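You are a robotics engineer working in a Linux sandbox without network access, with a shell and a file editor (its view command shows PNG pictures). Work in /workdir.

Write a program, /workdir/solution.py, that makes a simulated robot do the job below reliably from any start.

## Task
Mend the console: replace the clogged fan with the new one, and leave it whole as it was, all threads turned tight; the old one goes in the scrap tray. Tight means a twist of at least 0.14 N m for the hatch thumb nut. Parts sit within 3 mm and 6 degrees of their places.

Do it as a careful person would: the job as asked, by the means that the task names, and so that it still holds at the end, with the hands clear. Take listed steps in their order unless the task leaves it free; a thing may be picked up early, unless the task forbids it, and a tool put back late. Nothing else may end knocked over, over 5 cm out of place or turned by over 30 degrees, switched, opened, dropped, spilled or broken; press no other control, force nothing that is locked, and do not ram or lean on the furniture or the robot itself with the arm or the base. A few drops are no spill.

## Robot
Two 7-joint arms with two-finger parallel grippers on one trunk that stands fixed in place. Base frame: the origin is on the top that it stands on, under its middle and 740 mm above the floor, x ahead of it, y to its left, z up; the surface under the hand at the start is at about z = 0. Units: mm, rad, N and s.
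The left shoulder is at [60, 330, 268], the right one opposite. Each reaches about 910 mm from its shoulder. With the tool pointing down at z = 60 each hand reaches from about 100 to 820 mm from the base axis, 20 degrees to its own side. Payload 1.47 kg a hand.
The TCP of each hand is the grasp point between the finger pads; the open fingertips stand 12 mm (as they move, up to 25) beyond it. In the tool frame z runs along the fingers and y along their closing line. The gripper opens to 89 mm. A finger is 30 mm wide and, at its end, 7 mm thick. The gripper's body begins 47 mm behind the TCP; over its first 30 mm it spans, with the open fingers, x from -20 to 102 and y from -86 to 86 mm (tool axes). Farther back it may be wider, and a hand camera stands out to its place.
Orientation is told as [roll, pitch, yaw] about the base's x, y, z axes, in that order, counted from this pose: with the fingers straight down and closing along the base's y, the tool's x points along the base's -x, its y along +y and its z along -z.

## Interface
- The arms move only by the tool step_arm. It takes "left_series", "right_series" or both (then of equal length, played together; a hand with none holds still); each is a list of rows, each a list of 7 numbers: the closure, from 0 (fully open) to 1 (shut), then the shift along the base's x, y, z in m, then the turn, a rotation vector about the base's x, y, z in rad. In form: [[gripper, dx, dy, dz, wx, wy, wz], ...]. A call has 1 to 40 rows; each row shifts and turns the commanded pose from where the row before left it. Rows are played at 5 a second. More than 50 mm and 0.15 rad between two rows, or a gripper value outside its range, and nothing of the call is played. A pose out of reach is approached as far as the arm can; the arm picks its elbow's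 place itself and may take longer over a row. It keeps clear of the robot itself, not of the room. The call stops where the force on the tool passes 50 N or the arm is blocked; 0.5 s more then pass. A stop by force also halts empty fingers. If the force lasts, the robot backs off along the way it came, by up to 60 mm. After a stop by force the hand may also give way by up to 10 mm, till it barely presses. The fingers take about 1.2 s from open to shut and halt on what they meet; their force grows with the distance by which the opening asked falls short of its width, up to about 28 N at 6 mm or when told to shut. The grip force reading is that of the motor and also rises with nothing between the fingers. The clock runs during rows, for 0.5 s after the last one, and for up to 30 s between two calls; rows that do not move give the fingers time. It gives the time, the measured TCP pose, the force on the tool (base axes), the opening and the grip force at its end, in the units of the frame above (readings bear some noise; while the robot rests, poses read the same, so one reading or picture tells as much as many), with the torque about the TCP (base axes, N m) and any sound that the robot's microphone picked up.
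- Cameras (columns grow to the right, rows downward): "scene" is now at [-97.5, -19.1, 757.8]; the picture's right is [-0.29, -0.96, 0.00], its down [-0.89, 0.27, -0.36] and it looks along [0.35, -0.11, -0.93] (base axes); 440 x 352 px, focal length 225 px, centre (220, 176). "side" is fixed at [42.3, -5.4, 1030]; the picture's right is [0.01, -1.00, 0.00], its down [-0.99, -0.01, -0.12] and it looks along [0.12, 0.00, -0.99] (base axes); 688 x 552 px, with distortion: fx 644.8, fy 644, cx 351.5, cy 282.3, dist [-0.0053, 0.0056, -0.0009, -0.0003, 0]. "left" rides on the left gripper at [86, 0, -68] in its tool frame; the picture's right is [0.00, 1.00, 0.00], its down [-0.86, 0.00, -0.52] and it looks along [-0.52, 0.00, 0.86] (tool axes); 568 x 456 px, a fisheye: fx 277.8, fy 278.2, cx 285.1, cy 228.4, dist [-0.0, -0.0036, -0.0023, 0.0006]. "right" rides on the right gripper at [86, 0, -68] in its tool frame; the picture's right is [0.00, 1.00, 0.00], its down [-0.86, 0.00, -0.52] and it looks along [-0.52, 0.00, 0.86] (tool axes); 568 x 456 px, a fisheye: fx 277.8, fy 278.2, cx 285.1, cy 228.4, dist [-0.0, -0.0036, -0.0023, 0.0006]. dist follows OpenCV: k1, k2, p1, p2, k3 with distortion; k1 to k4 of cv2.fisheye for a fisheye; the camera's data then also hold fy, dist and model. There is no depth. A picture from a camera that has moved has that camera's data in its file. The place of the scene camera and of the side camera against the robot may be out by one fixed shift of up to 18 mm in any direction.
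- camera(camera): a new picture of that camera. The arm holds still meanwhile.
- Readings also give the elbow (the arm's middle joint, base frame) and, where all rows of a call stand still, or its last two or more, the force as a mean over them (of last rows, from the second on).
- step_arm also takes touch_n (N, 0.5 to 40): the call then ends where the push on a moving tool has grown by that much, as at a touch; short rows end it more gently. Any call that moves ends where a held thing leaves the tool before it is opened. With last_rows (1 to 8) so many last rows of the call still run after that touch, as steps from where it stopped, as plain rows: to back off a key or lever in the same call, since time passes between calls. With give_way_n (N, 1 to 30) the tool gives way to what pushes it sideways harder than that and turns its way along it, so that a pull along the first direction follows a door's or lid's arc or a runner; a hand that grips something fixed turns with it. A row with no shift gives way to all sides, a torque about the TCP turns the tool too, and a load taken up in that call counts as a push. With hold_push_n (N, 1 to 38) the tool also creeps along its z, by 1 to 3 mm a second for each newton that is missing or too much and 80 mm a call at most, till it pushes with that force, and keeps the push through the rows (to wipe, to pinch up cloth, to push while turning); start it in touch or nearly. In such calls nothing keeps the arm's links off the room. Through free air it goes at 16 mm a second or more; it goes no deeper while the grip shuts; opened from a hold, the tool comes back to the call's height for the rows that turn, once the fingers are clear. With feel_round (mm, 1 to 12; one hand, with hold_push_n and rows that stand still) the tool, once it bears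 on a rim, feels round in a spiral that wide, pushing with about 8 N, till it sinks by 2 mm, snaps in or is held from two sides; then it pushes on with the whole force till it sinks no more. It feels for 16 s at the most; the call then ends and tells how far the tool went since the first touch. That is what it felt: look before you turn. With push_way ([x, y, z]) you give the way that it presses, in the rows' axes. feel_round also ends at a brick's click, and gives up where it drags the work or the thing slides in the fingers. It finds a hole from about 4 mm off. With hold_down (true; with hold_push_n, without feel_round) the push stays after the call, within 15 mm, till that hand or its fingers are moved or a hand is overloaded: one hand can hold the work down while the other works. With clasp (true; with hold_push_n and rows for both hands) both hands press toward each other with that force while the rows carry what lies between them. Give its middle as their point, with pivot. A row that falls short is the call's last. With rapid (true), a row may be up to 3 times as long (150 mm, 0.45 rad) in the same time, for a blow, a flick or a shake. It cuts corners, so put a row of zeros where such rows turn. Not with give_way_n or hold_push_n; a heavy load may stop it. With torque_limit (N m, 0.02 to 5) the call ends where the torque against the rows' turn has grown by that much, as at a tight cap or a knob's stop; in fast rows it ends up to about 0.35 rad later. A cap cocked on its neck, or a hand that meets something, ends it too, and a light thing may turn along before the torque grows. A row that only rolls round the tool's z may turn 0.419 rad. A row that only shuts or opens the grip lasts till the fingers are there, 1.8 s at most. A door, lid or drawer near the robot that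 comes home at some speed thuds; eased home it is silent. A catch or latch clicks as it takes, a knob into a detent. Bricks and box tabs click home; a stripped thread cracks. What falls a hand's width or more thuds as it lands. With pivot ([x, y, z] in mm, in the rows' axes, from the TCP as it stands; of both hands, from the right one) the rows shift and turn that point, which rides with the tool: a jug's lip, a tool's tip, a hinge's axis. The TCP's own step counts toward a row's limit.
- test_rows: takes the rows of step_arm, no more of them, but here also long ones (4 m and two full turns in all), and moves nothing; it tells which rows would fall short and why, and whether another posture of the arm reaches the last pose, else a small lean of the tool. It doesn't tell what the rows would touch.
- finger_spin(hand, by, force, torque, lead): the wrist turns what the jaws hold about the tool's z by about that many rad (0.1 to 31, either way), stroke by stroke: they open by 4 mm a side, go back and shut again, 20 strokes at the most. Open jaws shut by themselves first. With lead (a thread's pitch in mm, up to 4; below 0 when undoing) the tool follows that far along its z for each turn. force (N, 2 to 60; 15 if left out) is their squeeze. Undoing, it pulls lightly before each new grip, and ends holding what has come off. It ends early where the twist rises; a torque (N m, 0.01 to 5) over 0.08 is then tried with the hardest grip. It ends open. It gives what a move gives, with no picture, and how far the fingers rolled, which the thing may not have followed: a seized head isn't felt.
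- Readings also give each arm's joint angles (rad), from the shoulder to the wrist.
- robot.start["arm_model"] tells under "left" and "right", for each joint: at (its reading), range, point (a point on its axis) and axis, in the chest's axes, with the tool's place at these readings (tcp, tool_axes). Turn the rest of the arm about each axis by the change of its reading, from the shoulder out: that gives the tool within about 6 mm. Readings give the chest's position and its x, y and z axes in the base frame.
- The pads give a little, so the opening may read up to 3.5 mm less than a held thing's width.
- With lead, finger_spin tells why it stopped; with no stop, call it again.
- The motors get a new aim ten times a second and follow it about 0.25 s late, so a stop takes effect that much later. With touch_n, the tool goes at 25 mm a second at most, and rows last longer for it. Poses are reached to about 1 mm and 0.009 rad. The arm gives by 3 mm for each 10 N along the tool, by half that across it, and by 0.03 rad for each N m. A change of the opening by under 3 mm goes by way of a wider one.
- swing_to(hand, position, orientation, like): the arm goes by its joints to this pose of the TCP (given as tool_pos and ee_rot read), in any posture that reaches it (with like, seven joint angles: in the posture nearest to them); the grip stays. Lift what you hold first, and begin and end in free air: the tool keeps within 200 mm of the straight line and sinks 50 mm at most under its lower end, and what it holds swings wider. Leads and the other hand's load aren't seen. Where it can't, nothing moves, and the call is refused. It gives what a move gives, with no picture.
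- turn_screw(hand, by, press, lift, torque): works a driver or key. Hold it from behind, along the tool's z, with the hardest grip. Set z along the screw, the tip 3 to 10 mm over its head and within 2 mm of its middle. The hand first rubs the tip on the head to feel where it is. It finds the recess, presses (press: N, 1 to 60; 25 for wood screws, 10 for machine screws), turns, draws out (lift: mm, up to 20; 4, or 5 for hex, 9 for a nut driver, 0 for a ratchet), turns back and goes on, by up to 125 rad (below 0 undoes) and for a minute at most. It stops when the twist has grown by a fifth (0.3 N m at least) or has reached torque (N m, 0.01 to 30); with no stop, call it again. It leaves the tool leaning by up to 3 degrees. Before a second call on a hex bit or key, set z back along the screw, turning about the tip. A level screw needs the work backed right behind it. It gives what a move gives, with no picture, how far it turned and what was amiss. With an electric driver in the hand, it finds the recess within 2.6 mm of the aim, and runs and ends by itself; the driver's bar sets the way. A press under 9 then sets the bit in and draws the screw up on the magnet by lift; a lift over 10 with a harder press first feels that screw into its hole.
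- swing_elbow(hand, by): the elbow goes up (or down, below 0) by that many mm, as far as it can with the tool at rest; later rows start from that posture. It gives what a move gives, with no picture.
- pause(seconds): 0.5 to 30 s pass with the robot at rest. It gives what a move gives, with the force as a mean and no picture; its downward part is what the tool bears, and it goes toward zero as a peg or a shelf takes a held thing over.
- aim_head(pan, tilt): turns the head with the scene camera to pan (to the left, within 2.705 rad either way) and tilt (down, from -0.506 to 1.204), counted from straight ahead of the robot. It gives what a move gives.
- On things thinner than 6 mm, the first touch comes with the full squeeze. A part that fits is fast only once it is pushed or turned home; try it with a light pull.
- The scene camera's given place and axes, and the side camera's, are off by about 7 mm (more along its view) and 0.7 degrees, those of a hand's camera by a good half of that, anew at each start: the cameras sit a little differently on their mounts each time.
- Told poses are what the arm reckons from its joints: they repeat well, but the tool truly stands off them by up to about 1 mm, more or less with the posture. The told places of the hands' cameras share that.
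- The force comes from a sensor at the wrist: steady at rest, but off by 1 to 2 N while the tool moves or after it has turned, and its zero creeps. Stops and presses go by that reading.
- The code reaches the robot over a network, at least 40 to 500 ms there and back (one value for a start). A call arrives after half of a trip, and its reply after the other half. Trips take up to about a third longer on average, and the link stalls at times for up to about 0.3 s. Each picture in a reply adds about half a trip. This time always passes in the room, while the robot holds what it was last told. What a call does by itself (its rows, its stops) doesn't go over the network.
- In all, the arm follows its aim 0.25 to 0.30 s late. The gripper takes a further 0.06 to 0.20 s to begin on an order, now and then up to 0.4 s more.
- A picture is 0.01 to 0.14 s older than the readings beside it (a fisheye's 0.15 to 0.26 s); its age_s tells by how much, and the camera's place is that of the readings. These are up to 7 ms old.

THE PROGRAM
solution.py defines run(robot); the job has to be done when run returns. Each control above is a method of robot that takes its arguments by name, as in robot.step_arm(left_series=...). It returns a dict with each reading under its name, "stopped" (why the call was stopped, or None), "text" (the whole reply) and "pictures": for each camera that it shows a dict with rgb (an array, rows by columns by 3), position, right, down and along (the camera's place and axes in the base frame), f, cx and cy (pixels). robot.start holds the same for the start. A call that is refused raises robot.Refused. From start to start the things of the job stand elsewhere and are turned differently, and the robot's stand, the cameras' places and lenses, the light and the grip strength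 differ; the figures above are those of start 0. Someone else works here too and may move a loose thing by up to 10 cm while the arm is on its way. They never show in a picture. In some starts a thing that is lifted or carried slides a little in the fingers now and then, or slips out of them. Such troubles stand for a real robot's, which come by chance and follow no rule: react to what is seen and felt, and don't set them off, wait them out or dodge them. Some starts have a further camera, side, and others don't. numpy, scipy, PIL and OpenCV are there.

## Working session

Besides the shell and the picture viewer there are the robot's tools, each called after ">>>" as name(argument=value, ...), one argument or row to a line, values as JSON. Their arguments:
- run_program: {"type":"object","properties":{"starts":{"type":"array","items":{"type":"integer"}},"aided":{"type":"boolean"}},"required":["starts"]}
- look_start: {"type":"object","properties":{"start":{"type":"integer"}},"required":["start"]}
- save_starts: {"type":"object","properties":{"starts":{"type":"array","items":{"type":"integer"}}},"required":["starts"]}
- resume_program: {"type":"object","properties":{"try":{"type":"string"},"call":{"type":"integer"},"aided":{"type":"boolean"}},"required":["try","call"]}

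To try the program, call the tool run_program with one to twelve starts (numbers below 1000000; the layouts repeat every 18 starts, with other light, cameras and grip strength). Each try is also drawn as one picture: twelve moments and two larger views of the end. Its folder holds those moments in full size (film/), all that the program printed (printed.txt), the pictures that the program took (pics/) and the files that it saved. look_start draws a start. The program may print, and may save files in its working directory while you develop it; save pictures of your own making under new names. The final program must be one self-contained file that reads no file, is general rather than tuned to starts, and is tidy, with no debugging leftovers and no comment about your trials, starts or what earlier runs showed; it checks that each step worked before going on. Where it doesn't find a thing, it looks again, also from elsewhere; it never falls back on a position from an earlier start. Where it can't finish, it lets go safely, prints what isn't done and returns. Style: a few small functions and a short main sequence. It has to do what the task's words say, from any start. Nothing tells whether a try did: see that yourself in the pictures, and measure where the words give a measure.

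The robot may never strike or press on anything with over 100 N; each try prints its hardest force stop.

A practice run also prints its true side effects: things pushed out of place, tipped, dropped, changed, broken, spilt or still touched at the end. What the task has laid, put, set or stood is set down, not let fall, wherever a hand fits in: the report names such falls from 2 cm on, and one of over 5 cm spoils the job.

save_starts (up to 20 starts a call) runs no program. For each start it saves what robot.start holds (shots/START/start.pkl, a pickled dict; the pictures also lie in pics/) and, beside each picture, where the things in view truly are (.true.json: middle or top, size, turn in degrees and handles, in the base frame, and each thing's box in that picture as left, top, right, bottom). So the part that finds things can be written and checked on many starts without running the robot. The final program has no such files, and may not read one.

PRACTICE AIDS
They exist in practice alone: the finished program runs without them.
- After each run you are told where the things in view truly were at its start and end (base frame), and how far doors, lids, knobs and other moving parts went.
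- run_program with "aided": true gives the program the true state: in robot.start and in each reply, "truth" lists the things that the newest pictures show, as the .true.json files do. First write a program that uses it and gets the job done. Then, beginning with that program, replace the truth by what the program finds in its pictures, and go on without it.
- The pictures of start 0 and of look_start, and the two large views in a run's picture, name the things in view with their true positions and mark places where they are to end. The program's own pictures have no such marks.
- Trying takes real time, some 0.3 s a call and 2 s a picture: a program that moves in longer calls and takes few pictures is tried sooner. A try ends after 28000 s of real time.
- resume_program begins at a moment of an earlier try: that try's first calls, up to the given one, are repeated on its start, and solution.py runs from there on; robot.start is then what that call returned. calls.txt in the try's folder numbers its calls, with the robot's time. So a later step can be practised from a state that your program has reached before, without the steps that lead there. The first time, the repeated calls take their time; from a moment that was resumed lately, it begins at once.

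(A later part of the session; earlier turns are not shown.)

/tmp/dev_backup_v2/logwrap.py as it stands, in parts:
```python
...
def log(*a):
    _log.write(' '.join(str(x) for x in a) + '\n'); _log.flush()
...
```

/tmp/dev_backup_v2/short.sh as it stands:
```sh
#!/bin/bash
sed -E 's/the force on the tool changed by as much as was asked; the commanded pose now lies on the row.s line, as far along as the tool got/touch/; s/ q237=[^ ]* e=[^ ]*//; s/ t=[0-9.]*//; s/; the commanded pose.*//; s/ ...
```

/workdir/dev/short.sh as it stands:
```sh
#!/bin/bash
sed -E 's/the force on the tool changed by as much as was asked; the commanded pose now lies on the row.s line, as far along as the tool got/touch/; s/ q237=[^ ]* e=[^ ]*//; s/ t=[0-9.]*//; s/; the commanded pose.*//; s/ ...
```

>>> run_program(
  starts=[55,61,67,68,69,54,57,63,65,59,60,66],
  aided=true,
)

```text
start 55: the program ran to its end; ended at 1421 s after 377 calls; force stops 0; side effects: none; picture: runs/026_start55/film.png
truly, at the start (base frame, mm): new fan middle [182.0, 248.0, 12.0], turned 160.0 degrees; service hatch middle [287.0, 95.0, 83.0], turned -90.0 degrees; hatch thumb nut middle [287.0, 170.0, 85.0], turned -90.0 degrees; hatch thumb nut middle [287.0, 20.0, 85.0], turned -90.0 degrees; scrap tray top [257.0, -175.0, 10.0], turned -90.0 degrees; console leaflet middle [571.0, 190.0, 133.0], turned -92.0 degrees; game console middle [287.0, 65.0, 47.0], turned -90.0 degrees; beige kit board middle [312.0, 110.0, 3.0], turned -90.0 degrees; scrap tray middle [257.0, -175.0, 20.0], turned -90.0 degrees; insulating tape middle [660.0, -210.0, 10.0], turned -90.0 degrees; mug middle [630.0, -350.0, 48.0], turned -50.0 degrees
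truly, at the end (base frame, mm): new fan middle [287.0, 95.0, 42.0], turned 180.0 degrees; service hatch middle [286.0, 94.0, 83.0], turned -90.0 degrees; hatch thumb nut middle [287.0, 170.0, 85.0], turned -91.0 degrees; hatch thumb nut middle [287.0, 20.0, 85.0], turned 160.0 degrees; clogged fan middle [257.0, -176.0, 18.0], turned -90.0 degrees; scrap tray top [257.0, -175.0, 10.0], turned -90.0 degrees; game console middle [287.0, 65.0, 47.0], turned -90.0 degrees; beige kit board middle [312.0, 110.0, 3.0], turned -90.0 degrees; console leaflet middle [571.0, 190.0, 133.0], turned -92.0 degrees; scrap tray middle [257.0, -175.0, 20.0], turned -90.0 degrees
The console is mended.
TIGHTCHECK  yaw 160.0  ->  yaw 160.0  stopped in row 2 (left hand): the torque grew by t
TIGHTCHECK  yaw -91.0  ->  yaw -91.0  stopped in row 2 (left hand): the torque grew by t

start 61: the program ran to its end; ended at 2446 s after 1528 calls; force stops 0; side effects: none; picture: runs/026_start61/film.png
truly, at the start (base frame, mm): new fan middle [199.0, 243.0, 14.0], turned -121.0 degrees; service hatch middle [287.0, -5.0, 83.0], turned -90.0 degrees; hatch thumb nut middle [287.0, 70.0, 85.0], turned -90.0 degrees; hatch thumb nut middle [287.0, -80.0, 85.0], turned -90.0 degrees; scrap tray top [257.0, -275.0, 10.0], turned -90.0 degrees; console leaflet middle [577.0, 131.0, 133.0], turned -81.0 degrees; beige kit board middle [312.0, 10.0, 3.0], turned -90.0 degrees; game console middle [287.0, -35.0, 47.0], turned -90.0 degrees; scrap tray middle [257.0, -275.0, 20.0], turned -90.0 degrees; insulating tape middle [660.0, -310.0, 10.0], turned -90.0 degrees; mug middle [630.0, -450.0, 48.0], turned -50.0 degrees
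truly, at the end (base frame, mm): new fan middle [287.0, -5.0, 42.0], turned -90.0 degrees; service hatch middle [288.0, -6.0, 83.0], turned -90.0 degrees; hatch thumb nut middle [287.0, 70.0, 85.0], turned 111.0 degrees; hatch thumb nut middle [277.0, -139.0, 85.0], turned 157.0 degrees; clogged fan middle [258.0, -275.0, 18.0], turned -90.0 degrees; scrap tray top [257.0, -275.0, 10.0], turned -90.0 degrees; game console middle [287.0, -35.0, 47.0], turned -90.0 degrees
Trying again: the arm was stopped: stopped in row 14 (left hand): the held thing left the tool; the commanded pose is now the measured one.
Trying again: the arm was stopped: stopped in row 11 (left hand): the held thing left the tool; the commanded pose is now the measured one.
Trying again: the thumb nut lies where the fingers can't take it.
Trying again: the thumb nut lies where the fingers can't take it.
Trying again: the thumb nut could not be made out clearly.
Trying again: the hatch is nowhere to be seen.
Trying again: the hatch is nowhere to be seen.
Trying again: the hatch is nowhere to be seen.
Stopped, as it went wrong too often. Not done: put the thumb nut in its place; see that the clogged fan is still in the tray.

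start 67: the program ran to its end; ended at 1889 s after 522 calls; force stops 0; side effects: none; picture: runs/026_start67/film.png
truly, at the start (base frame, mm): new fan middle [270.0, 218.0, 14.0], turned -13.0 degrees; service hatch middle [287.0, -5.0, 83.0], turned -90.0 degrees; hatch thumb nut middle [287.0, 70.0, 85.0], turned -90.0 degrees; hatch thumb nut middle [287.0, -80.0, 85.0], turned -90.0 degrees; scrap tray top [257.0, -275.0, 10.0], turned -90.0 degrees; console leaflet middle [565.0, 87.0, 133.0], turned -96.0 degrees; game console middle [287.0, -35.0, 47.0], turned -90.0 degrees; scrap tray middle [257.0, -275.0, 20.0], turned -90.0 degrees; beige kit board middle [312.0, 10.0, 3.0], turned -90.0 degrees
truly, at the end (base frame, mm): new fan middle [287.0, -5.0, 42.0], turned 0.0 degrees; service hatch middle [286.0, -5.0, 83.0], turned -90.0 degrees; hatch thumb nut middle [287.0, 70.0, 85.0], turned -126.0 degrees; hatch thumb nut middle [287.0, -80.0, 85.0], turned -125.0 degrees; clogged fan middle [257.0, -276.0, 18.0], turned -90.0 degrees; scrap tray top [257.0, -275.0, 10.0], turned -90.0 degrees; scrap tray middle [257.0, -275.0, 20.0], turned -90.0 degrees; game console middle [287.0, -35.0, 47.0], turned -90.0 degrees; beige kit board middle [312.0, 10.0, 3.0], turned -90.0 degrees; mug middle [630.0, -450.0, 48.0], turned -50.0 degrees
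Trying again: the thumb nut does not sit right.
Trying again: the thumb nut lies where the fingers can't take it.
Trying again: the thumb nut lies where the fingers can't take it.
Trying again: the thumb nut could not be made out clearly.
Trying again: the thumb nut could not be made out clearly.
Trying again: the thumb nut could not be made out clearly.
Trying again: the thumb nut could not be made out clearly.
Stopped, as it went wrong too often. Not done: put the thumb nut in its place; see that the clogged fan is still in the tray.

start 68: the program ran to its end; ended at 1553 s after 431 calls; force stops 0; side effects: none; picture: runs/026_start68/film.png
truly, at the start (base frame, mm): new fan middle [210.0, 262.0, 14.0], turned -3.0 degrees; service hatch middle [237.0, 45.0, 83.0], turned -90.0 degrees; hatch thumb nut middle [237.0, 120.0, 85.0], turned -90.0 degrees; hatch thumb nut middle [237.0, -30.0, 85.0], turned -90.0 degrees; scrap tray top [207.0, -225.0, 10.0], turned -90.0 degrees; console leaflet middle [509.0, 36.0, 133.0], turned -90.0 degrees; game console middle [237.0, 15.0, 47.0], turned -90.0 degrees; beige kit board middle [262.0, 60.0, 3.0], turned -90.0 degrees; scrap tray middle [207.0, -225.0, 20.0], turned -90.0 degrees; insulating tape middle [610.0, -260.0, 10.0], turned -90.0 degrees
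truly, at the end (base frame, mm): new fan middle [237.0, 45.0, 42.0], turned 0.0 degrees; service hatch middle [236.0, 46.0, 83.0], turned -90.0 degrees; hatch thumb nut middle [237.0, 120.0, 85.0], turned 136.0 degrees; hatch thumb nut middle [223.0, -70.0, 83.0], turned 54.0 degrees; clogged fan middle [206.0, -228.0, 18.0], turned -90.0 degrees; scrap tray top [207.0, -225.0, 10.0], turned -90.0 degrees; scrap tray middle [207.0, -225.0, 20.0], turned -90.0 degrees; game console middle [237.0, 15.0, 47.0], turned -90.0 degrees; beige kit board middle [262.0, 60.0, 3.0], turned -90.0 degrees; console leaflet middle [509.0, 36.0, 133.0], turned -90.0 degrees; mug middle [580.0, -400.0, 48.0], turned -50.0 degrees; insulating tape middle [610.0, -260.0, 10.0], turned -90.0 degrees
Trying again: the arm was stopped: stopped in row 27 (left hand): the held thing left the tool; the commanded pose is now the measured one.
Trying again: the thumb nut lies where the fingers can't take it.
Trying again: the thumb nut lies where the fingers can't take it.
Trying again: the thumb nut lies where the fingers can't take it.
Trying again: the thumb nut lies where the fingers can't take it.
Trying again: the thumb nut lies where the fingers can't take it.
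Trying again: the thumb nut lies where the fingers can't take it.
Stopped, as it went wrong too often. Not done: put the thumb nut in its place; see that the clogged fan is still in the tray.

start 69: the program ran to its end; ended at 1618 s after 1465 calls; force stops 0; side effects: none; picture: runs/026_start69/film.png
truly, at the start (base frame, mm): new fan middle [147.0, 224.0, 14.0], turned 177.0 degrees; service hatch middle [237.0, 45.0, 83.0], turned -90.0 degrees; hatch thumb nut middle [237.0, 120.0, 85.0], turned -90.0 degrees; hatch thumb nut middle [237.0, -30.0, 85.0], turned -90.0 degrees; scrap tray top [207.0, -225.0, 10.0], turned -90.0 degrees; game console middle [237.0, 15.0, 47.0], turned -90.0 degrees; console leaflet middle [540.0, 169.0, 133.0], turned -97.0 degrees; beige kit board middle [262.0, 60.0, 3.0], turned -90.0 degrees; scrap tray middle [207.0, -225.0, 20.0], turned -90.0 degrees; insulating tape middle [610.0, -260.0, 10.0], turned -90.0 degrees
truly, at the end (base frame, mm): new fan middle [237.0, 45.0, 42.0], turned 180.0 degrees; service hatch middle [238.0, 45.0, 83.0], turned -90.0 degrees; hatch thumb nut middle [237.0, 120.0, 85.0], turned -125.0 degrees; hatch thumb nut middle [237.0, -30.0, 85.0], turned -129.0 degrees; clogged fan middle [207.0, -227.0, 18.0], turned -90.0 degrees; scrap tray top [207.0, -225.0, 10.0], turned -90.0 degrees; game console middle [237.0, 15.0, 47.0], turned -90.0 degrees; beige kit board middle [262.0, 60.0, 3.0], turned -90.0 degrees; console leaflet middle [540.0, 169.0, 133.0], turned -97.0 degrees; scrap tray middle [207.0, -225.0, 20.0], turned -90.0 degrees
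Trying again: the thumb nut does not sit right.
Trying again: the thumb nut lies where the fingers can't take it.
Trying again: the thumb nut lies where the fingers can't take it.
Trying again: the thumb nut lies where the fingers can't take it.
The console is mended.
TIGHTCHECK  yaw -129.0  ->  yaw -129.0  stopped in row 3 (left hand): the torque grew by t
TIGHTCHECK  yaw -124.0  ->  yaw -125.0  stopped in row 19 (left hand): the torque grew by

start 54: the program ran to its end; ended at 1475 s after 383 calls; force stops 0; side effects: none; picture: runs/026_start54/film.png
truly, at the start (base frame, mm): new fan middle [123.0, 210.0, 11.0], turned -8.0 degrees; service hatch middle [237.0, 45.0, 83.0], turned -90.0 degrees; hatch thumb nut middle [237.0, 120.0, 85.0], turned -90.0 degrees; hatch thumb nut middle [237.0, -30.0, 85.0], turned -90.0 degrees; scrap tray top [207.0, -225.0, 10.0], turned -90.0 degrees; console leaflet middle [524.0, 101.0, 133.0], turned -94.0 degrees; game console middle [237.0, 15.0, 47.0], turned -90.0 degrees; insulating tape middle [610.0, -260.0, 10.0], turned -90.0 degrees; scrap tray middle [207.0, -225.0, 20.0], turned -90.0 degrees; beige kit board middle [262.0, 60.0, 3.0], turned -90.0 degrees; mug middle [580.0, -400.0, 48.0], turned -50.0 degrees
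truly, at the end (base frame, mm): new fan middle [237.0, 45.0, 42.0], turned 0.0 degrees; service hatch middle [237.0, 45.0, 83.0], turned -90.0 degrees; hatch thumb nut middle [237.0, 120.0, 85.0], turned 46.0 degrees; hatch thumb nut middle [237.0, -30.0, 85.0], turned 158.0 degrees; clogged fan middle [208.0, -225.0, 18.0], turned -90.0 degrees; scrap tray top [207.0, -225.0, 10.0], turned -90.0 degrees; game console middle [237.0, 15.0, 47.0], turned -90.0 degrees; beige kit board middle [262.0, 60.0, 3.0], turned -90.0 degrees; console leaflet middle [524.0, 101.0, 133.0], turned -94.0 degrees; scrap tray middle [207.0, -225.0, 20.0], turned -90.0 degrees
Trying again: the air duct is no longer where it was.
The console is mended.
TIGHTCHECK  yaw 158.0  ->  yaw 158.0  stopped in row 8 (left hand): the torque grew by t
TIGHTCHECK  yaw 46.0  ->  yaw 46.0  stopped in row 2 (left hand): the torque grew by t

start 57: the program ran to its end; ended at 1444 s after 373 calls; force stops 0; side effects: none; picture: runs/026_start57/film.png
truly, at the start (base frame, mm): new fan middle [65.0, 197.0, 8.0], turned -161.0 degrees; service hatch middle [237.0, 45.0, 83.0], turned -90.0 degrees; hatch thumb nut middle [237.0, 120.0, 85.0], turned -90.0 degrees; hatch thumb nut middle [237.0, -30.0, 85.0], turned -90.0 degrees; scrap tray top [207.0, -225.0, 10.0], turned -90.0 degrees; console leaflet middle [537.0, 7.0, 133.0], turned -95.0 degrees; game console middle [237.0, 15.0, 47.0], turned -90.0 degrees; beige kit board middle [262.0, 60.0, 3.0], turned -90.0 degrees; scrap tray middle [207.0, -225.0, 20.0], turned -90.0 degrees; insulating tape middle [610.0, -260.0, 10.0], turned -90.0 degrees; mug middle [580.0, -400.0, 48.0], turned -50.0 degrees
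truly, at the end (base frame, mm): new fan middle [237.0, 45.0, 42.0], turned -180.0 degrees; service hatch middle [236.0, 45.0, 83.0], turned -90.0 degrees; hatch thumb nut middle [236.0, 120.0, 85.0], turned 99.0 degrees; hatch thumb nut middle [237.0, -30.0, 85.0], turned 153.0 degrees; clogged fan middle [207.0, -226.0, 18.0], turned 180.0 degrees; scrap tray top [207.0, -225.0, 10.0], turned -90.0 degrees; game console middle [237.0, 15.0, 47.0], turned -90.0 degrees; beige kit board middle [262.0, 60.0, 3.0], turned -90.0 degrees; console leaflet middle [537.0, 7.0, 133.0], turned -95.0 degrees; scrap tray middle [207.0, -225.0, 20.0], turned -90.0 degrees
The console is mended.
TIGHTCHECK  yaw 153.0  ->  yaw 153.0  stopped in row 12 (left hand): the torque grew by 
TIGHTCHECK  yaw 99.0  ->  yaw 99.0  stopped in row 3 (left hand): the torque grew by t

start 63: the program ran to its end; ended at 1422 s after 388 calls; force stops 0; side effects: none; picture: runs/026_start63/film.png
truly, at the start (base frame, mm): new fan middle [182.0, 228.0, 12.0], turned -177.0 degrees; service hatch middle [287.0, -5.0, 83.0], turned -90.0 degrees; hatch thumb nut middle [287.0, 70.0, 85.0], turned -90.0 degrees; hatch thumb nut middle [287.0, -80.0, 85.0], turned -90.0 degrees; scrap tray top [257.0, -275.0, 10.0], turned -90.0 degrees; console leaflet middle [579.0, 27.0, 133.0], turned -81.0 degrees; game console middle [287.0, -35.0, 47.0], turned -90.0 degrees; beige kit board middle [312.0, 10.0, 3.0], turned -90.0 degrees; scrap tray middle [257.0, -275.0, 20.0], turned -90.0 degrees
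truly, at the end (base frame, mm): new fan middle [287.0, -5.0, 42.0], turned -179.0 degrees; service hatch middle [287.0, -5.0, 83.0], turned -90.0 degrees; hatch thumb nut middle [286.0, 71.0, 85.0], turned 113.0 degrees; hatch thumb nut middle [287.0, -79.0, 85.0], turned -132.0 degrees; clogged fan middle [258.0, -275.0, 18.0], turned 180.0 degrees; scrap tray top [257.0, -275.0, 10.0], turned -90.0 degrees; game console middle [287.0, -34.0, 47.0], turned -90.0 degrees; beige kit board middle [312.0, 10.0, 3.0], turned -90.0 degrees; console leaflet middle [579.0, 27.0, 133.0], turned -81.0 degrees; scrap tray middle [257.0, -275.0, 20.0], turned -90.0 degrees
Trying again: the fingers did not close on the air duct.
The console is mended.
TIGHTCHECK  yaw -132.0  ->  yaw -132.0  stopped in row 2 (left hand): the torque grew by t
TIGHTCHECK  yaw 113.0  ->  yaw 113.0  stopped in row 2 (left hand): the torque grew by t

start 65: the program ran to its end; ended at 1326 s after 373 calls; force stops 0; side effects: none; picture: runs/026_start65/film.png
truly, at the start (base frame, mm): new fan middle [191.0, 273.0, 14.0], turned 124.0 degrees; service hatch middle [237.0, 45.0, 83.0], turned -90.0 degrees; hatch thumb nut middle [237.0, 120.0, 85.0], turned -90.0 degrees; hatch thumb nut middle [237.0, -30.0, 85.0], turned -90.0 degrees; scrap tray top [207.0, -225.0, 10.0], turned -90.0 degrees; console leaflet middle [537.0, 55.0, 133.0], turned -94.0 degrees; game console middle [237.0, 15.0, 47.0], turned -90.0 degrees; insulating tape middle [610.0, -260.0, 10.0], turned -90.0 degrees; beige kit board middle [262.0, 60.0, 3.0], turned -90.0 degrees; scrap tray middle [207.0, -225.0, 20.0], turned -90.0 degrees; mug middle [580.0, -400.0, 48.0], turned -50.0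 degrees
truly, at the end (base frame, mm): new fan middle [237.0, 45.0, 42.0], turned 90.0 degrees; service hatch middle [237.0, 46.0, 83.0], turned -91.0 degrees; hatch thumb nut middle [237.0, 120.0, 85.0], turned 155.0 degrees; hatch thumb nut middle [237.0, -30.0, 85.0], turned 165.0 degrees; clogged fan middle [207.0, -225.0, 18.0], turned -90.0 degrees; scrap tray top [207.0, -225.0, 10.0], turned -90.0 degrees; game console middle [237.0, 15.0, 47.0], turned -90.0 degrees; beige kit board middle [262.0, 60.0, 3.0], turned -90.0 degrees; console leaflet middle [537.0, 55.0, 133.0], turned -94.0 degrees; scrap tray middle [207.0, -225.0, 20.0], turned -90.0 degrees
The console is mended.
TIGHTCHECK  yaw 165.0  ->  yaw 165.0  stopped in row 5 (left hand): the torque grew by t
TIGHTCHECK  yaw 154.0  ->  yaw 155.0  stopped in row 2 (left hand): the torque grew by t

start 59: the program ran to its end; ended at 1589 s after 352 calls; force stops 0; side effects: none; picture: runs/026_start59/film.png
truly, at the start (base frame, mm): new fan middle [259.0, 246.0, 14.0], turned -171.0 degrees; service hatch middle [287.0, -5.0, 83.0], turned -90.0 degrees; hatch thumb nut middle [287.0, 70.0, 85.0], turned -90.0 degrees; hatch thumb nut middle [287.0, -80.0, 85.0], turned -90.0 degrees; scrap tray top [257.0, -275.0, 10.0], turned -90.0 degrees; game console middle [287.0, -35.0, 47.0], turned -90.0 degrees; console leaflet middle [555.0, -44.0, 133.0], turned -87.0 degrees; scrap tray middle [257.0, -275.0, 20.0], turned -90.0 degrees; beige kit board middle [312.0, 10.0, 3.0], turned -90.0 degrees
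truly, at the end (base frame, mm): new fan middle [286.0, -4.0, 42.0], turned 179.0 degrees; service hatch middle [287.0, -3.0, 83.0], turned -91.0 degrees; hatch thumb nut middle [287.0, 71.0, 85.0], turned 40.0 degrees; hatch thumb nut middle [287.0, -79.0, 85.0], turned -151.0 degrees; clogged fan middle [257.0, -276.0, 18.0], turned 180.0 degrees; scrap tray top [257.0, -275.0, 10.0], turned -90.0 degrees; game console middle [287.0, -34.0, 47.0], turned -90.0 degrees; beige kit board middle [312.0, 10.0, 3.0], turned -90.0 degrees; console leaflet middle [555.0, -44.0, 133.0], turned -87.0 degrees; scrap tray middle [257.0, -275.0, 20.0], turned -90.0 degrees
The console is mended.
TIGHTCHECK  yaw -151.0  ->  yaw -151.0  stopped in row 18 (left hand): the torque grew by 
TIGHTCHECK  yaw 40.0  ->  yaw 40.0  stopped in row 3 (left hand): the torque grew by t

start 60: the program ran to its end; ended at 1298 s after 352 calls; force stops 0; side effects: none; picture: runs/026_start60/film.png
truly, at the start (base frame, mm): new fan middle [356.0, 287.0, 14.0], turned 179.0 degrees; service hatch middle [287.0, 145.0, 83.0], turned -90.0 degrees; hatch thumb nut middle [287.0, 220.0, 85.0], turned -90.0 degrees; hatch thumb nut middle [287.0, 70.0, 85.0], turned -90.0 degrees; scrap tray top [257.0, -125.0, 10.0], turned -90.0 degrees; console leaflet middle [575.0, 104.0, 133.0], turned -88.0 degrees; game console middle [287.0, 115.0, 47.0], turned -90.0 degrees; beige kit board middle [312.0, 160.0, 3.0], turned -90.0 degrees; scrap tray middle [257.0, -125.0, 20.0], turned -90.0 degrees; insulating tape middle [660.0, -160.0, 10.0], turned -90.0 degrees; mug middle [630.0, -300.0, 48.0], turned -50.0 degrees
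truly, at the end (base frame, mm): new fan middle [286.0, 145.0, 42.0], turned -180.0 degrees; service hatch middle [286.0, 146.0, 83.0], turned -90.0 degrees; hatch thumb nut middle [286.0, 220.0, 85.0], turned 149.0 degrees; hatch thumb nut middle [287.0, 70.0, 85.0], turned -151.0 degrees; clogged fan middle [258.0, -124.0, 18.0], turned -90.0 degrees; scrap tray top [257.0, -125.0, 10.0], turned -90.0 degrees; game console middle [286.0, 115.0, 47.0], turned -90.0 degrees; beige kit board middle [312.0, 160.0, 3.0], turned -90.0 degrees; console leaflet middle [575.0, 104.0, 133.0], turned -88.0 degrees; scrap tray middle [257.0, -125.0, 20.0], turned -90.0 degrees
The console is mended.
TIGHTCHECK  yaw -151.0  ->  yaw -151.0  stopped in row 2 (left hand): the torque grew by t
TIGHTCHECK  yaw 149.0  ->  yaw 149.0  stopped in row 2 (left hand): the torque grew by t

start 66: the program ran to its end; ended at 1347 s after 345 calls; force stops 0; side effects: none; picture: runs/026_start66/film.png
truly, at the start (base frame, mm): new fan middle [305.0, 318.0, 14.0], turned 70.0 degrees; service hatch middle [287.0, 95.0, 83.0], turned -90.0 degrees; hatch thumb nut middle [287.0, 170.0, 85.0], turned -90.0 degrees; hatch thumb nut middle [287.0, 20.0, 85.0], turned -90.0 degrees; scrap tray top [257.0, -175.0, 10.0], turned -90.0 degrees; console leaflet middle [597.0, 118.0, 133.0], turned -90.0 degrees; game console middle [287.0, 65.0, 47.0], turned -90.0 degrees; insulating tape middle [660.0, -210.0, 10.0], turned -90.0 degrees; beige kit board middle [312.0, 110.0, 3.0], turned -90.0 degrees; scrap tray middle [257.0, -175.0, 20.0], turned -90.0 degrees; mug middle [630.0, -350.0, 48.0], turned -50.0 degrees
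truly, at the end (base frame, mm): new fan middle [287.0, 95.0, 42.0], turned 90.0 degrees; service hatch middle [287.0, 94.0, 83.0], turned -90.0 degrees; hatch thumb nut middle [286.0, 170.0, 85.0], turned -101.0 degrees; hatch thumb nut middle [287.0, 20.0, 85.0], turned 165.0 degrees; clogged fan middle [258.0, -176.0, 18.0], turned -90.0 degrees; scrap tray top [257.0, -175.0, 10.0], turned -90.0 degrees; game console middle [287.0, 65.0, 47.0], turned -90.0 degrees; beige kit board middle [312.0, 110.0, 3.0], turned -90.0 degrees; console leaflet middle [597.0, 118.0, 133.0], turned -90.0 degrees; scrap tray middle [257.0, -175.0, 20.0], turned -90.0 degrees
The console is mended.
TIGHTCHECK  yaw 165.0  ->  yaw 165.0  stopped in row 3 (left hand): the torque grew by t
TIGHTCHECK  yaw -101.0  ->  yaw -101.0  stopped in row 2 (left hand): the torque grew by t
```

```bash
cd /workdir/dev; cat > lg2.sh <<'E'
#!/bin/bash
# lg2.sh RUN PATTERN BEFORE AFTER : without moves
/workdir/dev/short.sh /workdir/runs/$1/log.txt | grep -a -v -E '^#[0-9]+ test|> merge \[|first_workable|swing_elbow' | grep -a -E '^ +>|PRINT|STEP|stopped|PIC|finger_spin' | sed -E 's/ T=\[[^]]*\]//; s/ [0-9.]+s$//; s/^   > //' | awk '/^#[0-9]+ PIC/{printf "%s ",$1; next} {print}' | grep -a -m1 -B$3 -A$4 -E "$2" | cut -c1-${5:-200}
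E
chmod +x lg2.sh; ./lg2.sh 026_start67 'does not sit' 6 14; echo; ./lg2.sh 026_start69 'does not sit' 6 14
```

```text
#326 sight thumb nut 0.53 [249.5 -294.4 5.2] yaw -123.8 tilt 0.0
#328 sight thumb nut 0.69 [241.9 -277.4 7.2] yaw -116.1 tilt 0.0
#330 sight thumb nut 0.51 [242.6 -278.0 9.3] yaw -116.1 tilt 0.0
locate thumb nut [242.2 -277.4 7.7] yaw -116.2 tilt 0.0 TRUE [287.0, -80.0, 85.0] yaw -125.0 tilt 0 ERR 213.8
confirm hatch 0.92 moved [-1.   0.1] TRUE [286.0, -5.0, 83.0] yaw -90.0 tilt 0 ERR 0.7
is_home thumb nut False [-197.6 43.5 -69.4] yaw 153.6 tilt 0.0
PRINT Trying again: the thumb nut does not sit right.
#334 sight hatch 0.89 [285.9 -4.7 74.0] yaw 90.3 tilt 0.1
#336 sight hatch 0.96 [285.7 -4.7 73.8] yaw 90.2 tilt 0.1
locate hatch [285.7 -4.7 74.1] yaw 90.3 tilt 0.0 TRUE [286.0, -5.0, 83.0] yaw -90.0 tilt 0 ERR 0.7
#338 sight thumb nut NOT SEEN TRUE [287.0, -80.0, 85.0] yaw -125.0 tilt 0 ERR 213.8
#340 sight thumb nut 0.63 [242.2 -277.3 7.5] yaw -112.3 tilt 0.0
#342 sight thumb nut 0.57 [242.3 -277.5 7.6] yaw -111.0 tilt 0.0
#344 sight thumb nut 0.57 [241.6 -277.6 7.5] yaw -109.9 tilt 0.0
locate thumb nut [242.0 -277.9 8.4] yaw -107.6 tilt 0.0 TRUE [287.0, -80.0, 85.0] yaw -125.0 tilt 0 ERR 214.0
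is_home thumb nut False [-197.9 44.9 -68.7] yaw 162.2 tilt 0.0
PRINT Trying again: the thumb nut lies where the fingers can't take it.
#348 sight hatch 0.89 [285.6 -4.9 74.0] yaw 90.2 tilt 0.0
#350 sight hatch 0.96 [285.6 -4.6 73.7] yaw 90.2 tilt 0.2
locate hatch [285.6 -4.7 74.1] yaw 90.2 tilt 0.0 TRUE [286.0, -5.0, 83.0] yaw -90.0 tilt 0 ERR 0.8
#352 sight thumb nut 0.51 [250.0 -294.0 12.0] yaw -113.8 tilt 0.0

#313 sight thumb nut 0.69 [119.2 -176.5 54.3] yaw -90.1 tilt 0.0
merge None
#315 sight thumb nut 0.52 [118.5 -176.9 54.5] yaw -90.8 tilt 0.0
locate thumb nut [119.1 -176.6 54.1] yaw -90.1 tilt 0.0 TRUE [242.0, -82.0, 83.0] yaw 87.0 tilt 0 ERR 156.4
confirm hatch 0.61 moved [-0. -0.] TRUE [237.0, 45.0, 83.0] yaw -90.0 tilt 0 ERR 1.2
is_home thumb nut False [-296.7 116.9 -23.3] yaw -179.7 tilt 0.1
PRINT Trying again: the thumb nut does not sit right.
#320 sight hatch 0.89 [237.8 44.3 73.9] yaw 89.9 tilt 0.3
#323 sight hatch 0.96 [237.8 44.6 73.5] yaw 89.8 tilt 0.2
locate hatch [237.8 44.5 74.0] yaw 89.8 tilt 0.0 TRUE [237.0, 45.0, 83.0] yaw -90.0 tilt 0 ERR 1.1
#325 sight thumb nut 0.76 [23.9 -66.2 55.1] yaw -90.3 tilt 0.0
#327 sight thumb nut NOT SEEN TRUE [242.0, -82.0, 83.0] yaw 87.0 tilt 0 ERR 219.6
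#329 sight thumb nut 0.71 [221.8 -217.3 9.3] yaw -83.4 tilt 0.0
#331 sight thumb nut 0.51 [230.2 -220.9 13.2] yaw -89.3 tilt 0.0
#333 sight thumb nut 0.56 [220.0 -234.3 14.4] yaw -89.2 tilt 0.0
merge None
#335 sight thumb nut 0.55 [216.0 -233.4 17.6] yaw -89.4 tilt 0.0
locate thumb nut [220.3 -232.1 9.2] yaw -89.3 tilt 0.0 TRUE [242.0, -82.0, 83.0] yaw 87.0 tilt 0 ERR 165.1
is_home thumb nut False [-351.6 16.7 -67.8] yaw -179.1 tilt 0.0
PRINT Trying again: the thumb nut lies where the fingers can't take it.
#339 sight hatch 0.89 [238.0 44.7 73.9] yaw 89.9 tilt 0.1
```

```bash
cd /workdir/dev; ./lg2.sh 026_start68 'PRINT Trying' 6 12; echo; ./lg2.sh 026_start61 'PRINT Trying' 5 42
```

```text
#308 sight thumb nut 0.97 [231.6 -83.5 79.8] yaw 90.3 tilt 0.0
locate thumb nut [232.6 -79.6 73.9] yaw 90.2 tilt 0.0 TRUE [232.0, -80.0, 83.0] yaw 103.0 tilt 0 ERR 0.9
is_home thumb nut False [-50.9 4.4 -3.2] yaw -0.0 tilt 0.0
plan_grasp [232.6 -79.6 100.4] yaw 30.2 tilt 0.0 roll -1.44
#311 confirm thumb nut 0.84 moved [ 0.2 -0.1] TRUE [232.0, -80.0, 83.0] yaw 103.0 tilt 0 ERR 0.9
#317 l 27r c1.00 d=[3.9,51.4,3.1]  p=[237.2,-28.6,132.1] r=[0.005,0.003,-2.618] F=[1.4,0.9,0.4] w=0.0 | stopped in row 27: the held thing left the tool
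PRINT Trying again: the arm was stopped: stopped in row 27: the held thing left the tool
#321 sight hatch 0.89 [236.3 46.6 73.8] yaw 90.3 tilt 0.2
#323 sight hatch 0.96 [236.4 46.3 73.8] yaw 90.2 tilt 0.3
locate hatch [236.3 46.4 74.1] yaw 90.3 tilt 0.0 TRUE [236.0, 46.0, 83.0] yaw -90.0 tilt 0 ERR 0.8
#325 sight thumb nut NOT SEEN TRUE [223.0, -70.0, 83.0] yaw 54.0 tilt 180 ERR 19.8
#327 sight thumb nut 0.78 [101.7 227.3 30.0] yaw 94.4 tilt 0.0
#329 sight thumb nut NOT SEEN TRUE [237.0, 120.0, 85.0] yaw 136.0 tilt 0 ERR 178.9
#331 sight thumb nut NOT SEEN TRUE [237.0, 120.0, 85.0] yaw 136.0 tilt 0 ERR 178.9
#333 sight thumb nut 0.94 [177.1 -136.3 4.9] yaw 106.4 tilt 0.0
#335 sight thumb nut NOT SEEN TRUE [223.0, -70.0, 83.0] yaw 54.0 tilt 180 ERR 106.5
#337 sight thumb nut 0.80 [91.6 217.1 30.0] yaw 106.1 tilt 0.0
#340 sight thumb nut NOT SEEN TRUE [237.0, 120.0, 85.0] yaw 136.0 tilt 0 ERR 180.9
#343 sight thumb nut NOT SEEN TRUE [237.0, 120.0, 85.0] yaw 136.0 tilt 0 ERR 180.9

locate dust filter [370.9 -219.5 6.3] yaw 0.0 tilt 0.0 TRUE [371.0, -220.0, 12.0] yaw -90.0 tilt 0 ERR 0.6
is_home dust filter False [83.6 -215.0 -54.9] yaw -0.1 tilt 0.0
plan_grasp [370.9 -219.5 34.4] yaw 90.0 tilt 0.0 roll -0.51
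#226 confirm dust filter 0.98 moved [ 0.2 -0.6] TRUE [371.0, -220.0, 12.0] yaw -90.0 tilt 0 ERR 0.6
#232 l 14r c1.00 d=[-84.6,215.9,48.9]  p=[287.3,-4.0,110.5] r=[0.005,0.005,1.574] F=[0.1,-0.1,-0.2] w=2.8 | stopped in row 14: the held thing left the tool
PRINT Trying again: the arm was stopped: stopped in row 14: the held thing left the tool
#236 sight console 0.89 [286.8 -4.7 6.3] yaw 0.1 tilt 0.0
#238 sight console 0.89 [286.7 -4.8 6.3] yaw 0.1 tilt 0.1
locate console [286.7 -4.8 6.3] yaw 0.1 tilt 0.0 TRUE -
#240 sight dust filter 0.87 [331.2 -50.7 77.0] yaw 1.5 tilt 2.9
#242 sight dust filter 0.97 [287.2 -5.8 61.3] yaw 0.0 tilt 0.4
merge None
#244 sight dust filter 0.98 [287.2 -4.6 61.0] yaw -0.0 tilt 0.3
locate dust filter [286.6 -4.4 61.3] yaw -0.1 tilt 0.0 TRUE [287.0, -5.0, 67.0] yaw -90.0 tilt 0 ERR 0.8
is_home dust filter True [-0.1 0.4 0.0] yaw -0.2 tilt 0.0
plan_grasp [286.6 -4.4 89.4] yaw 89.9 tilt 0.0 roll -0.60
#247 confirm dust filter 0.98 moved [ 0.6 -0.9] TRUE [287.0, -5.0, 67.0] yaw -90.0 tilt 0 ERR 0.8
#254 best_of 0.96
measure_hold [0.3 -0.0 -28.9] yaw -90.0 tilt 0.0 TRUE [287.0, -5.0, 89.0] yaw -90.0 tilt 0 ERR 1.1
confirm console 0.94 moved [-0.1  0.1] TRUE -
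line_up [286.7 -4.7 61.2] yaw 0.2 tilt 0.0
#255 l 10r c1.00 d=[0.5,-0.0,-23.2] {'touch_n': 4} p=[286.9,-5.2,90.8] r=[-0.005,0.003,1.569] F=[-0.7,-0.2,0.0] w=50.0 | stopped in row 10: touch
#260 sight dust filter 0.98 [287.5 -5.0 60.8] yaw -0.0 tilt 0.2
#262 sight dust filter 0.98 [287.0 -5.5 60.9] yaw -0.1 tilt 0.8
locate dust filter [287.0 -4.8 61.2] yaw -0.0 tilt 0.0 TRUE [287.0, -5.0, 67.0] yaw -90.0 tilt 0 ERR 0.3
confirm console 0.89 moved [-0.1 -0. ] TRUE -
is_home dust filter True [0.3 -0.2 0.0] yaw -0.1 tilt 0.1
=== STEP put_in_place hatch t 809.3
#264 sight console 0.89 [286.8 -4.7 6.2] yaw 0.1 tilt 0.1
#266 sight console 0.91 [286.7 -4.7 6.1] yaw 0.1 tilt 0.1
locate console [286.7 -4.7 6.1] yaw 0.1 tilt 0.0 TRUE -
#268 sight hatch 0.90 [331.0 209.7 5.8] yaw 90.2 tilt 0.1
#270 sight hatch 0.90 [331.2 209.7 5.9] yaw 90.0 tilt 0.2
locate hatch [331.1 209.7 5.7] yaw 90.1 tilt 0.0 TRUE [331.0, 210.0, 16.0] yaw -90.0 tilt 0 ERR 0.9
is_home hatch False [214.3 -44.7 -68.4] yaw -0.0 tilt 0.0
plan_grasp [331.1 209.7 35.2] yaw 90.1 tilt 0.0 roll -1.15
#273 confirm hatch 0.91 moved [-0.   0.4] TRUE [331.0, 210.0, 16.0] yaw -90.0 tilt 0 ERR 0.9
#280 best_of 0.98
measure_hold [-0.0 -0.0 -29.4] yaw 0.1 tilt 0.0 TRUE [287.0, -5.0, 115.0] yaw -90.0 tilt 1 ERR 0.0
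confirm console 0.00 moved [0. 0.] TRUE -
line_up [286.7 -4.7 74.1] yaw 90.1 tilt 0.0
#281 l 15r c1.00 d=[-0.2,0.5,-33.4] {'touch_n': 4} p=[287.8,-4.8,103.8] r=[0.002,0.002,1.571] F=[-0.3,0.3,0.7] w=28.0 | stopped in row 15: touch
#286 sight hatch 0.90 [287.7 -5.3 74.3] yaw 90.1 tilt 0.1
#288 sight hatch 0.97 [287.7 -5.4 74.1] yaw 90.1 tilt 0.2
locate hatch [287.7 -5.4 74.1] yaw 90.1 tilt 0.0 TRUE [288.0, -6.0, 84.0] yaw -90.0 tilt 0 ERR 0.8
confirm console 0.91 moved [0.2 0.6] TRUE -
is_home hatch True [-1.3 -0.7 0.0] yaw 0.0 tilt 0.0
=== STEP put_in_place thumb nut t 853.5
```

```bash
cd /workdir/dev; ./lg2.sh 026_start67 'does not sit' 26 0 | cut -c1-150; echo; ./lg2.sh 026_start69 'does not sit' 30 0 | cut -c1-150; echo;  ./lg2.sh 026_start61 'row 11: the held' 3 22 | cut -c1-150
```

```text
#297 best_of 0.89
measure_hold [-0.6 0.0 -26.1] yaw 60.0 tilt 0.0 TRUE [286.0, -79.0, 115.0] yaw -92.0 tilt 1 ERR 0.8
confirm hatch 0.89 moved [-0.2 -0. ] TRUE [286.0, -5.0, 83.0] yaw -90.0 tilt 0 ERR 0.7
line_up [286.3 -79.8 77.1] yaw -89.6 tilt 0.0
#298 l 12r c1.00 d=[0.4,-0.9,-25.7] {'touch_n': 4} p=[286.4,-79.7,108.0] r=[0.0,0.0,-2.602] F=[0.5,-0.6,0.1] w=22.0 | stopped in row 12: touch
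#300 l finger_spin {'by': 31, 'lead': 1, 'torque': 0.3, 'force': 28} p=[287.5,-80.4,106.4] r=[0.002,-0.005,-1.393] F=[6.6,5.7,1.4] w=32.9 | fingers ro
#301 l finger_spin {'by': 31, 'lead': 1, 'torque': 0.3, 'force': 28} p=[287.2,-80.1,105.0] r=[-0.007,0.002,-1.4] F=[6.8,5.4,1.3] w=32.9 | fingers roll
#302 l finger_spin {'by': 31, 'lead': 1, 'torque': 0.3, 'force': 28} p=[286.6,-79.9,103.2] r=[0.005,0.009,0.686] F=[2.3,2.0,0.3] w=33.2 | fingers roll
#303 l 1r c1.00 d=[0.0,0.0,2.0] {'touch_n': 4} p=[286.5,-79.9,104.6] r=[0.005,0.01,0.688] F=[-0.3,0.5,0.1] w=21.7 | stopped in row 1: touch
#304 l finger_spin {'by': 31, 'lead': 1, 'torque': 0.3, 'force': 28} p=[286.2,-80.1,103.6] r=[0.004,0.01,0.656] F=[0.1,0.2,0.0] w=32.5 | fingers rolle
#308 sight thumb nut 0.93 [286.6 -79.4 76.9] yaw -91.9 tilt 0.0
#310 sight thumb nut 0.70 [460.6 -1.5 82.6] yaw -99.4 tilt 0.0
merge None
#312 sight thumb nut 0.72 [238.9 -290.0 5.9] yaw -106.9 tilt 0.0
merge None
#315 sight thumb nut NOT SEEN TRUE [287.0, -80.0, 85.0] yaw -125.0 tilt 0 ERR 226.7
#317 sight thumb nut 0.52 [249.5 -293.8 5.7] yaw -108.1 tilt 0.0
#320 sight thumb nut NOT SEEN TRUE [287.0, -80.0, 85.0] yaw -125.0 tilt 0 ERR 228.3
#322 sight thumb nut 0.59 [249.4 -293.7 5.5] yaw -103.8 tilt 0.0
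#324 sight thumb nut NOT SEEN TRUE [287.0, -80.0, 85.0] yaw -125.0 tilt 0 ERR 228.3
#326 sight thumb nut 0.53 [249.5 -294.4 5.2] yaw -123.8 tilt 0.0
#328 sight thumb nut 0.69 [241.9 -277.4 7.2] yaw -116.1 tilt 0.0
#330 sight thumb nut 0.51 [242.6 -278.0 9.3] yaw -116.1 tilt 0.0
locate thumb nut [242.2 -277.4 7.7] yaw -116.2 tilt 0.0 TRUE [287.0, -80.0, 85.0] yaw -125.0 tilt 0 ERR 213.8
confirm hatch 0.92 moved [-1.   0.1] TRUE [286.0, -5.0, 83.0] yaw -90.0 tilt 0 ERR 0.7
is_home thumb nut False [-197.6 43.5 -69.4] yaw 153.6 tilt 0.0
PRINT Trying again: the thumb nut does not sit right.

locate thumb nut [293.7 -80.7 73.9] yaw 90.2 tilt 0.0 TRUE [292.0, -81.0, 83.0] yaw 90.0 tilt 0 ERR 1.8
is_home thumb nut False [-199.9 -56.0 -3.2] yaw 0.3 tilt 0.0
plan_grasp [293.7 -80.7 100.4] yaw 30.2 tilt 0.0 roll -1.56
#281 confirm thumb nut 0.81 moved [-0.3  0.1] TRUE [292.0, -81.0, 83.0] yaw 90.0 tilt 0 ERR 1.8
#289 best_of 0.92
measure_hold [0.4 -0.0 -26.8] yaw 60.0 tilt 0.0 TRUE [237.0, 119.0, 114.0] yaw -90.0 tilt 0 ERR 0.8
confirm hatch 0.93 moved [-0.1 -0.1] TRUE [237.0, 44.0, 84.0] yaw -90.0 tilt 0 ERR 1.0
line_up [237.7 119.2 77.0] yaw -90.0 tilt 0.0
#290 l 11r c1.00 d=[-0.1,-0.1,-24.2] {'touch_n': 4} p=[237.6,120.0,108.4] r=[0.0,0.005,-2.613] F=[0.3,0.3,0.1] w=22.0 | stopped in row 11: touch
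#292 l finger_spin {'by': 31, 'lead': 1, 'torque': 0.3, 'force': 28} p=[237.2,120.1,105.4] r=[-0.004,-0.008,-1.234] F=[0.0,0.2,-0.5] w=32.8 | fingers 
#293 l finger_spin {'by': 31, 'lead': 1, 'torque': 0.3, 'force': 28} p=[237.3,120.1,102.6] r=[-0.002,0.002,-1.241] F=[-0.2,0.2,-0.4] w=32.8 | fingers 
#295 l finger_spin {'by': 31, 'lead': 1, 'torque': 0.3, 'force': 28} p=[237.5,120.0,103.3] r=[0.0,0.005,0.684] F=[0.2,-0.2,0.4] w=33.1 | fingers rolle
#297 l finger_spin {'by': 31, 'lead': 1, 'torque': 0.3, 'force': 28} p=[239.4,116.9,104.3] r=[-0.002,0.002,-1.369] F=[0.2,0.1,-0.2] w=33.1 | fingers r
#298 l 1r c1.00 d=[0.0,0.0,1.5] {'touch_n': 4} p=[238.3,116.4,105.9] r=[-0.004,0.002,-1.37] F=[-2.5,-1.9,-0.5] w=21.2 | stopped in row 1: touch
#299 l finger_spin {'by': 31, 'lead': 1, 'torque': 0.3, 'force': 28} p=[238.0,116.2,105.6] r=[0.002,-0.003,1.681] F=[0.5,-0.7,0.5] w=32.8 | fingers ro
#303 sight thumb nut 0.82 [35.6 -12.6 32.3] yaw -103.3 tilt 0.0
#305 sight thumb nut 0.75 [108.0 -90.7 61.4] yaw -109.0 tilt 0.0
merge None
#307 sight thumb nut 0.61 [111.1 -92.5 63.3] yaw -114.6 tilt 0.0
merge None
#309 sight thumb nut 0.80 [13.3 10.5 5.6] yaw -114.6 tilt 0.0
merge None
#311 sight thumb nut 0.78 [151.9 -244.6 4.9] yaw -104.0 tilt 0.0
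merge None
#313 sight thumb nut 0.69 [119.2 -176.5 54.3] yaw -90.1 tilt 0.0
merge None
#315 sight thumb nut 0.52 [118.5 -176.9 54.5] yaw -90.8 tilt 0.0
locate thumb nut [119.1 -176.6 54.1] yaw -90.1 tilt 0.0 TRUE [242.0, -82.0, 83.0] yaw 87.0 tilt 0 ERR 156.4
confirm hatch 0.61 moved [-0. -0.] TRUE [237.0, 45.0, 83.0] yaw -90.0 tilt 0 ERR 1.2
is_home thumb nut False [-296.7 116.9 -23.3] yaw -179.7 tilt 0.1
PRINT Trying again: the thumb nut does not sit right.

is_home thumb nut False [-49.1 -3.9 -3.0] yaw -0.0 tilt 0.0
plan_grasp [291.0 -129.7 100.6] yaw 29.9 tilt 0.0 roll -1.51
#333 confirm thumb nut 0.89 moved [-0.3 -0.4] TRUE [291.0, -130.0, 83.0] yaw 96.0 tilt 0 ERR 0.5
#339 l 27r c1.00 d=[-3.1,49.6,2.5]  p=[289.6,-113.9,133.7] r=[0.002,0.0,1.585] F=[-2.0,-1.1,-0.1] w=0.0 | stopped in row 11: the held thing left the t
PRINT Trying again: the arm was stopped: stopped in row 11: the held thing left the tool
#343 sight hatch 0.89 [287.2 -5.6 74.2] yaw 89.9 tilt 0.2
#345 sight hatch 0.96 [287.3 -5.5 74.1] yaw 90.0 tilt 0.2
locate hatch [287.2 -5.6 74.1] yaw 89.9 tilt 0.0 TRUE [288.0, -6.0, 83.0] yaw -90.0 tilt 0 ERR 1.1
#347 sight thumb nut 0.55 [285.4 -110.4 75.6] yaw 93.8 tilt 0.0
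#349 sight thumb nut 0.80 [91.1 -46.4 75.4] yaw 101.6 tilt 0.0
merge None
#351 sight thumb nut 0.71 [-194.5 -49.0 54.8] yaw 101.5 tilt 0.0
merge None
#353 sight thumb nut 0.76 [-269.0 -21.6 75.9] yaw 103.8 tilt 0.0
merge None
#355 sight thumb nut 0.74 [-255.7 -27.0 75.7] yaw 113.4 tilt 0.0
merge None
#357 sight thumb nut 0.75 [-256.1 -27.7 75.5] yaw 102.1 tilt 0.0
locate thumb nut [-259.1 -26.1 74.0] yaw 108.4 tilt 0.0 TRUE [277.0, -139.0, 85.0] yaw 157.0 tilt 90 ERR 547.9
is_home thumb nut False [53.9 546.3 -3.1] yaw 18.5 tilt 0.0
PRINT Trying again: the thumb nut lies where the fingers can't take it.
#879 sight hatch 0.89 [287.3 -5.6 74.1] yaw 90.0 tilt 0.1
#881 sight hatch 0.96 [287.2 -5.6 73.8] yaw 89.9 tilt 0.2
locate hatch [287.2 -5.6 74.1] yaw 89.9 tilt 0.0 TRUE [288.0, -6.0, 83.0] yaw -90.0 tilt 0 ERR 1.1
#884 sight thumb nut 0.74 [34.4 262.3 5.5] yaw 114.1 tilt 0.0
#887 sight thumb nut 0.69 [34.2 262.3 5.7] yaw 111.0 tilt 0.0
```

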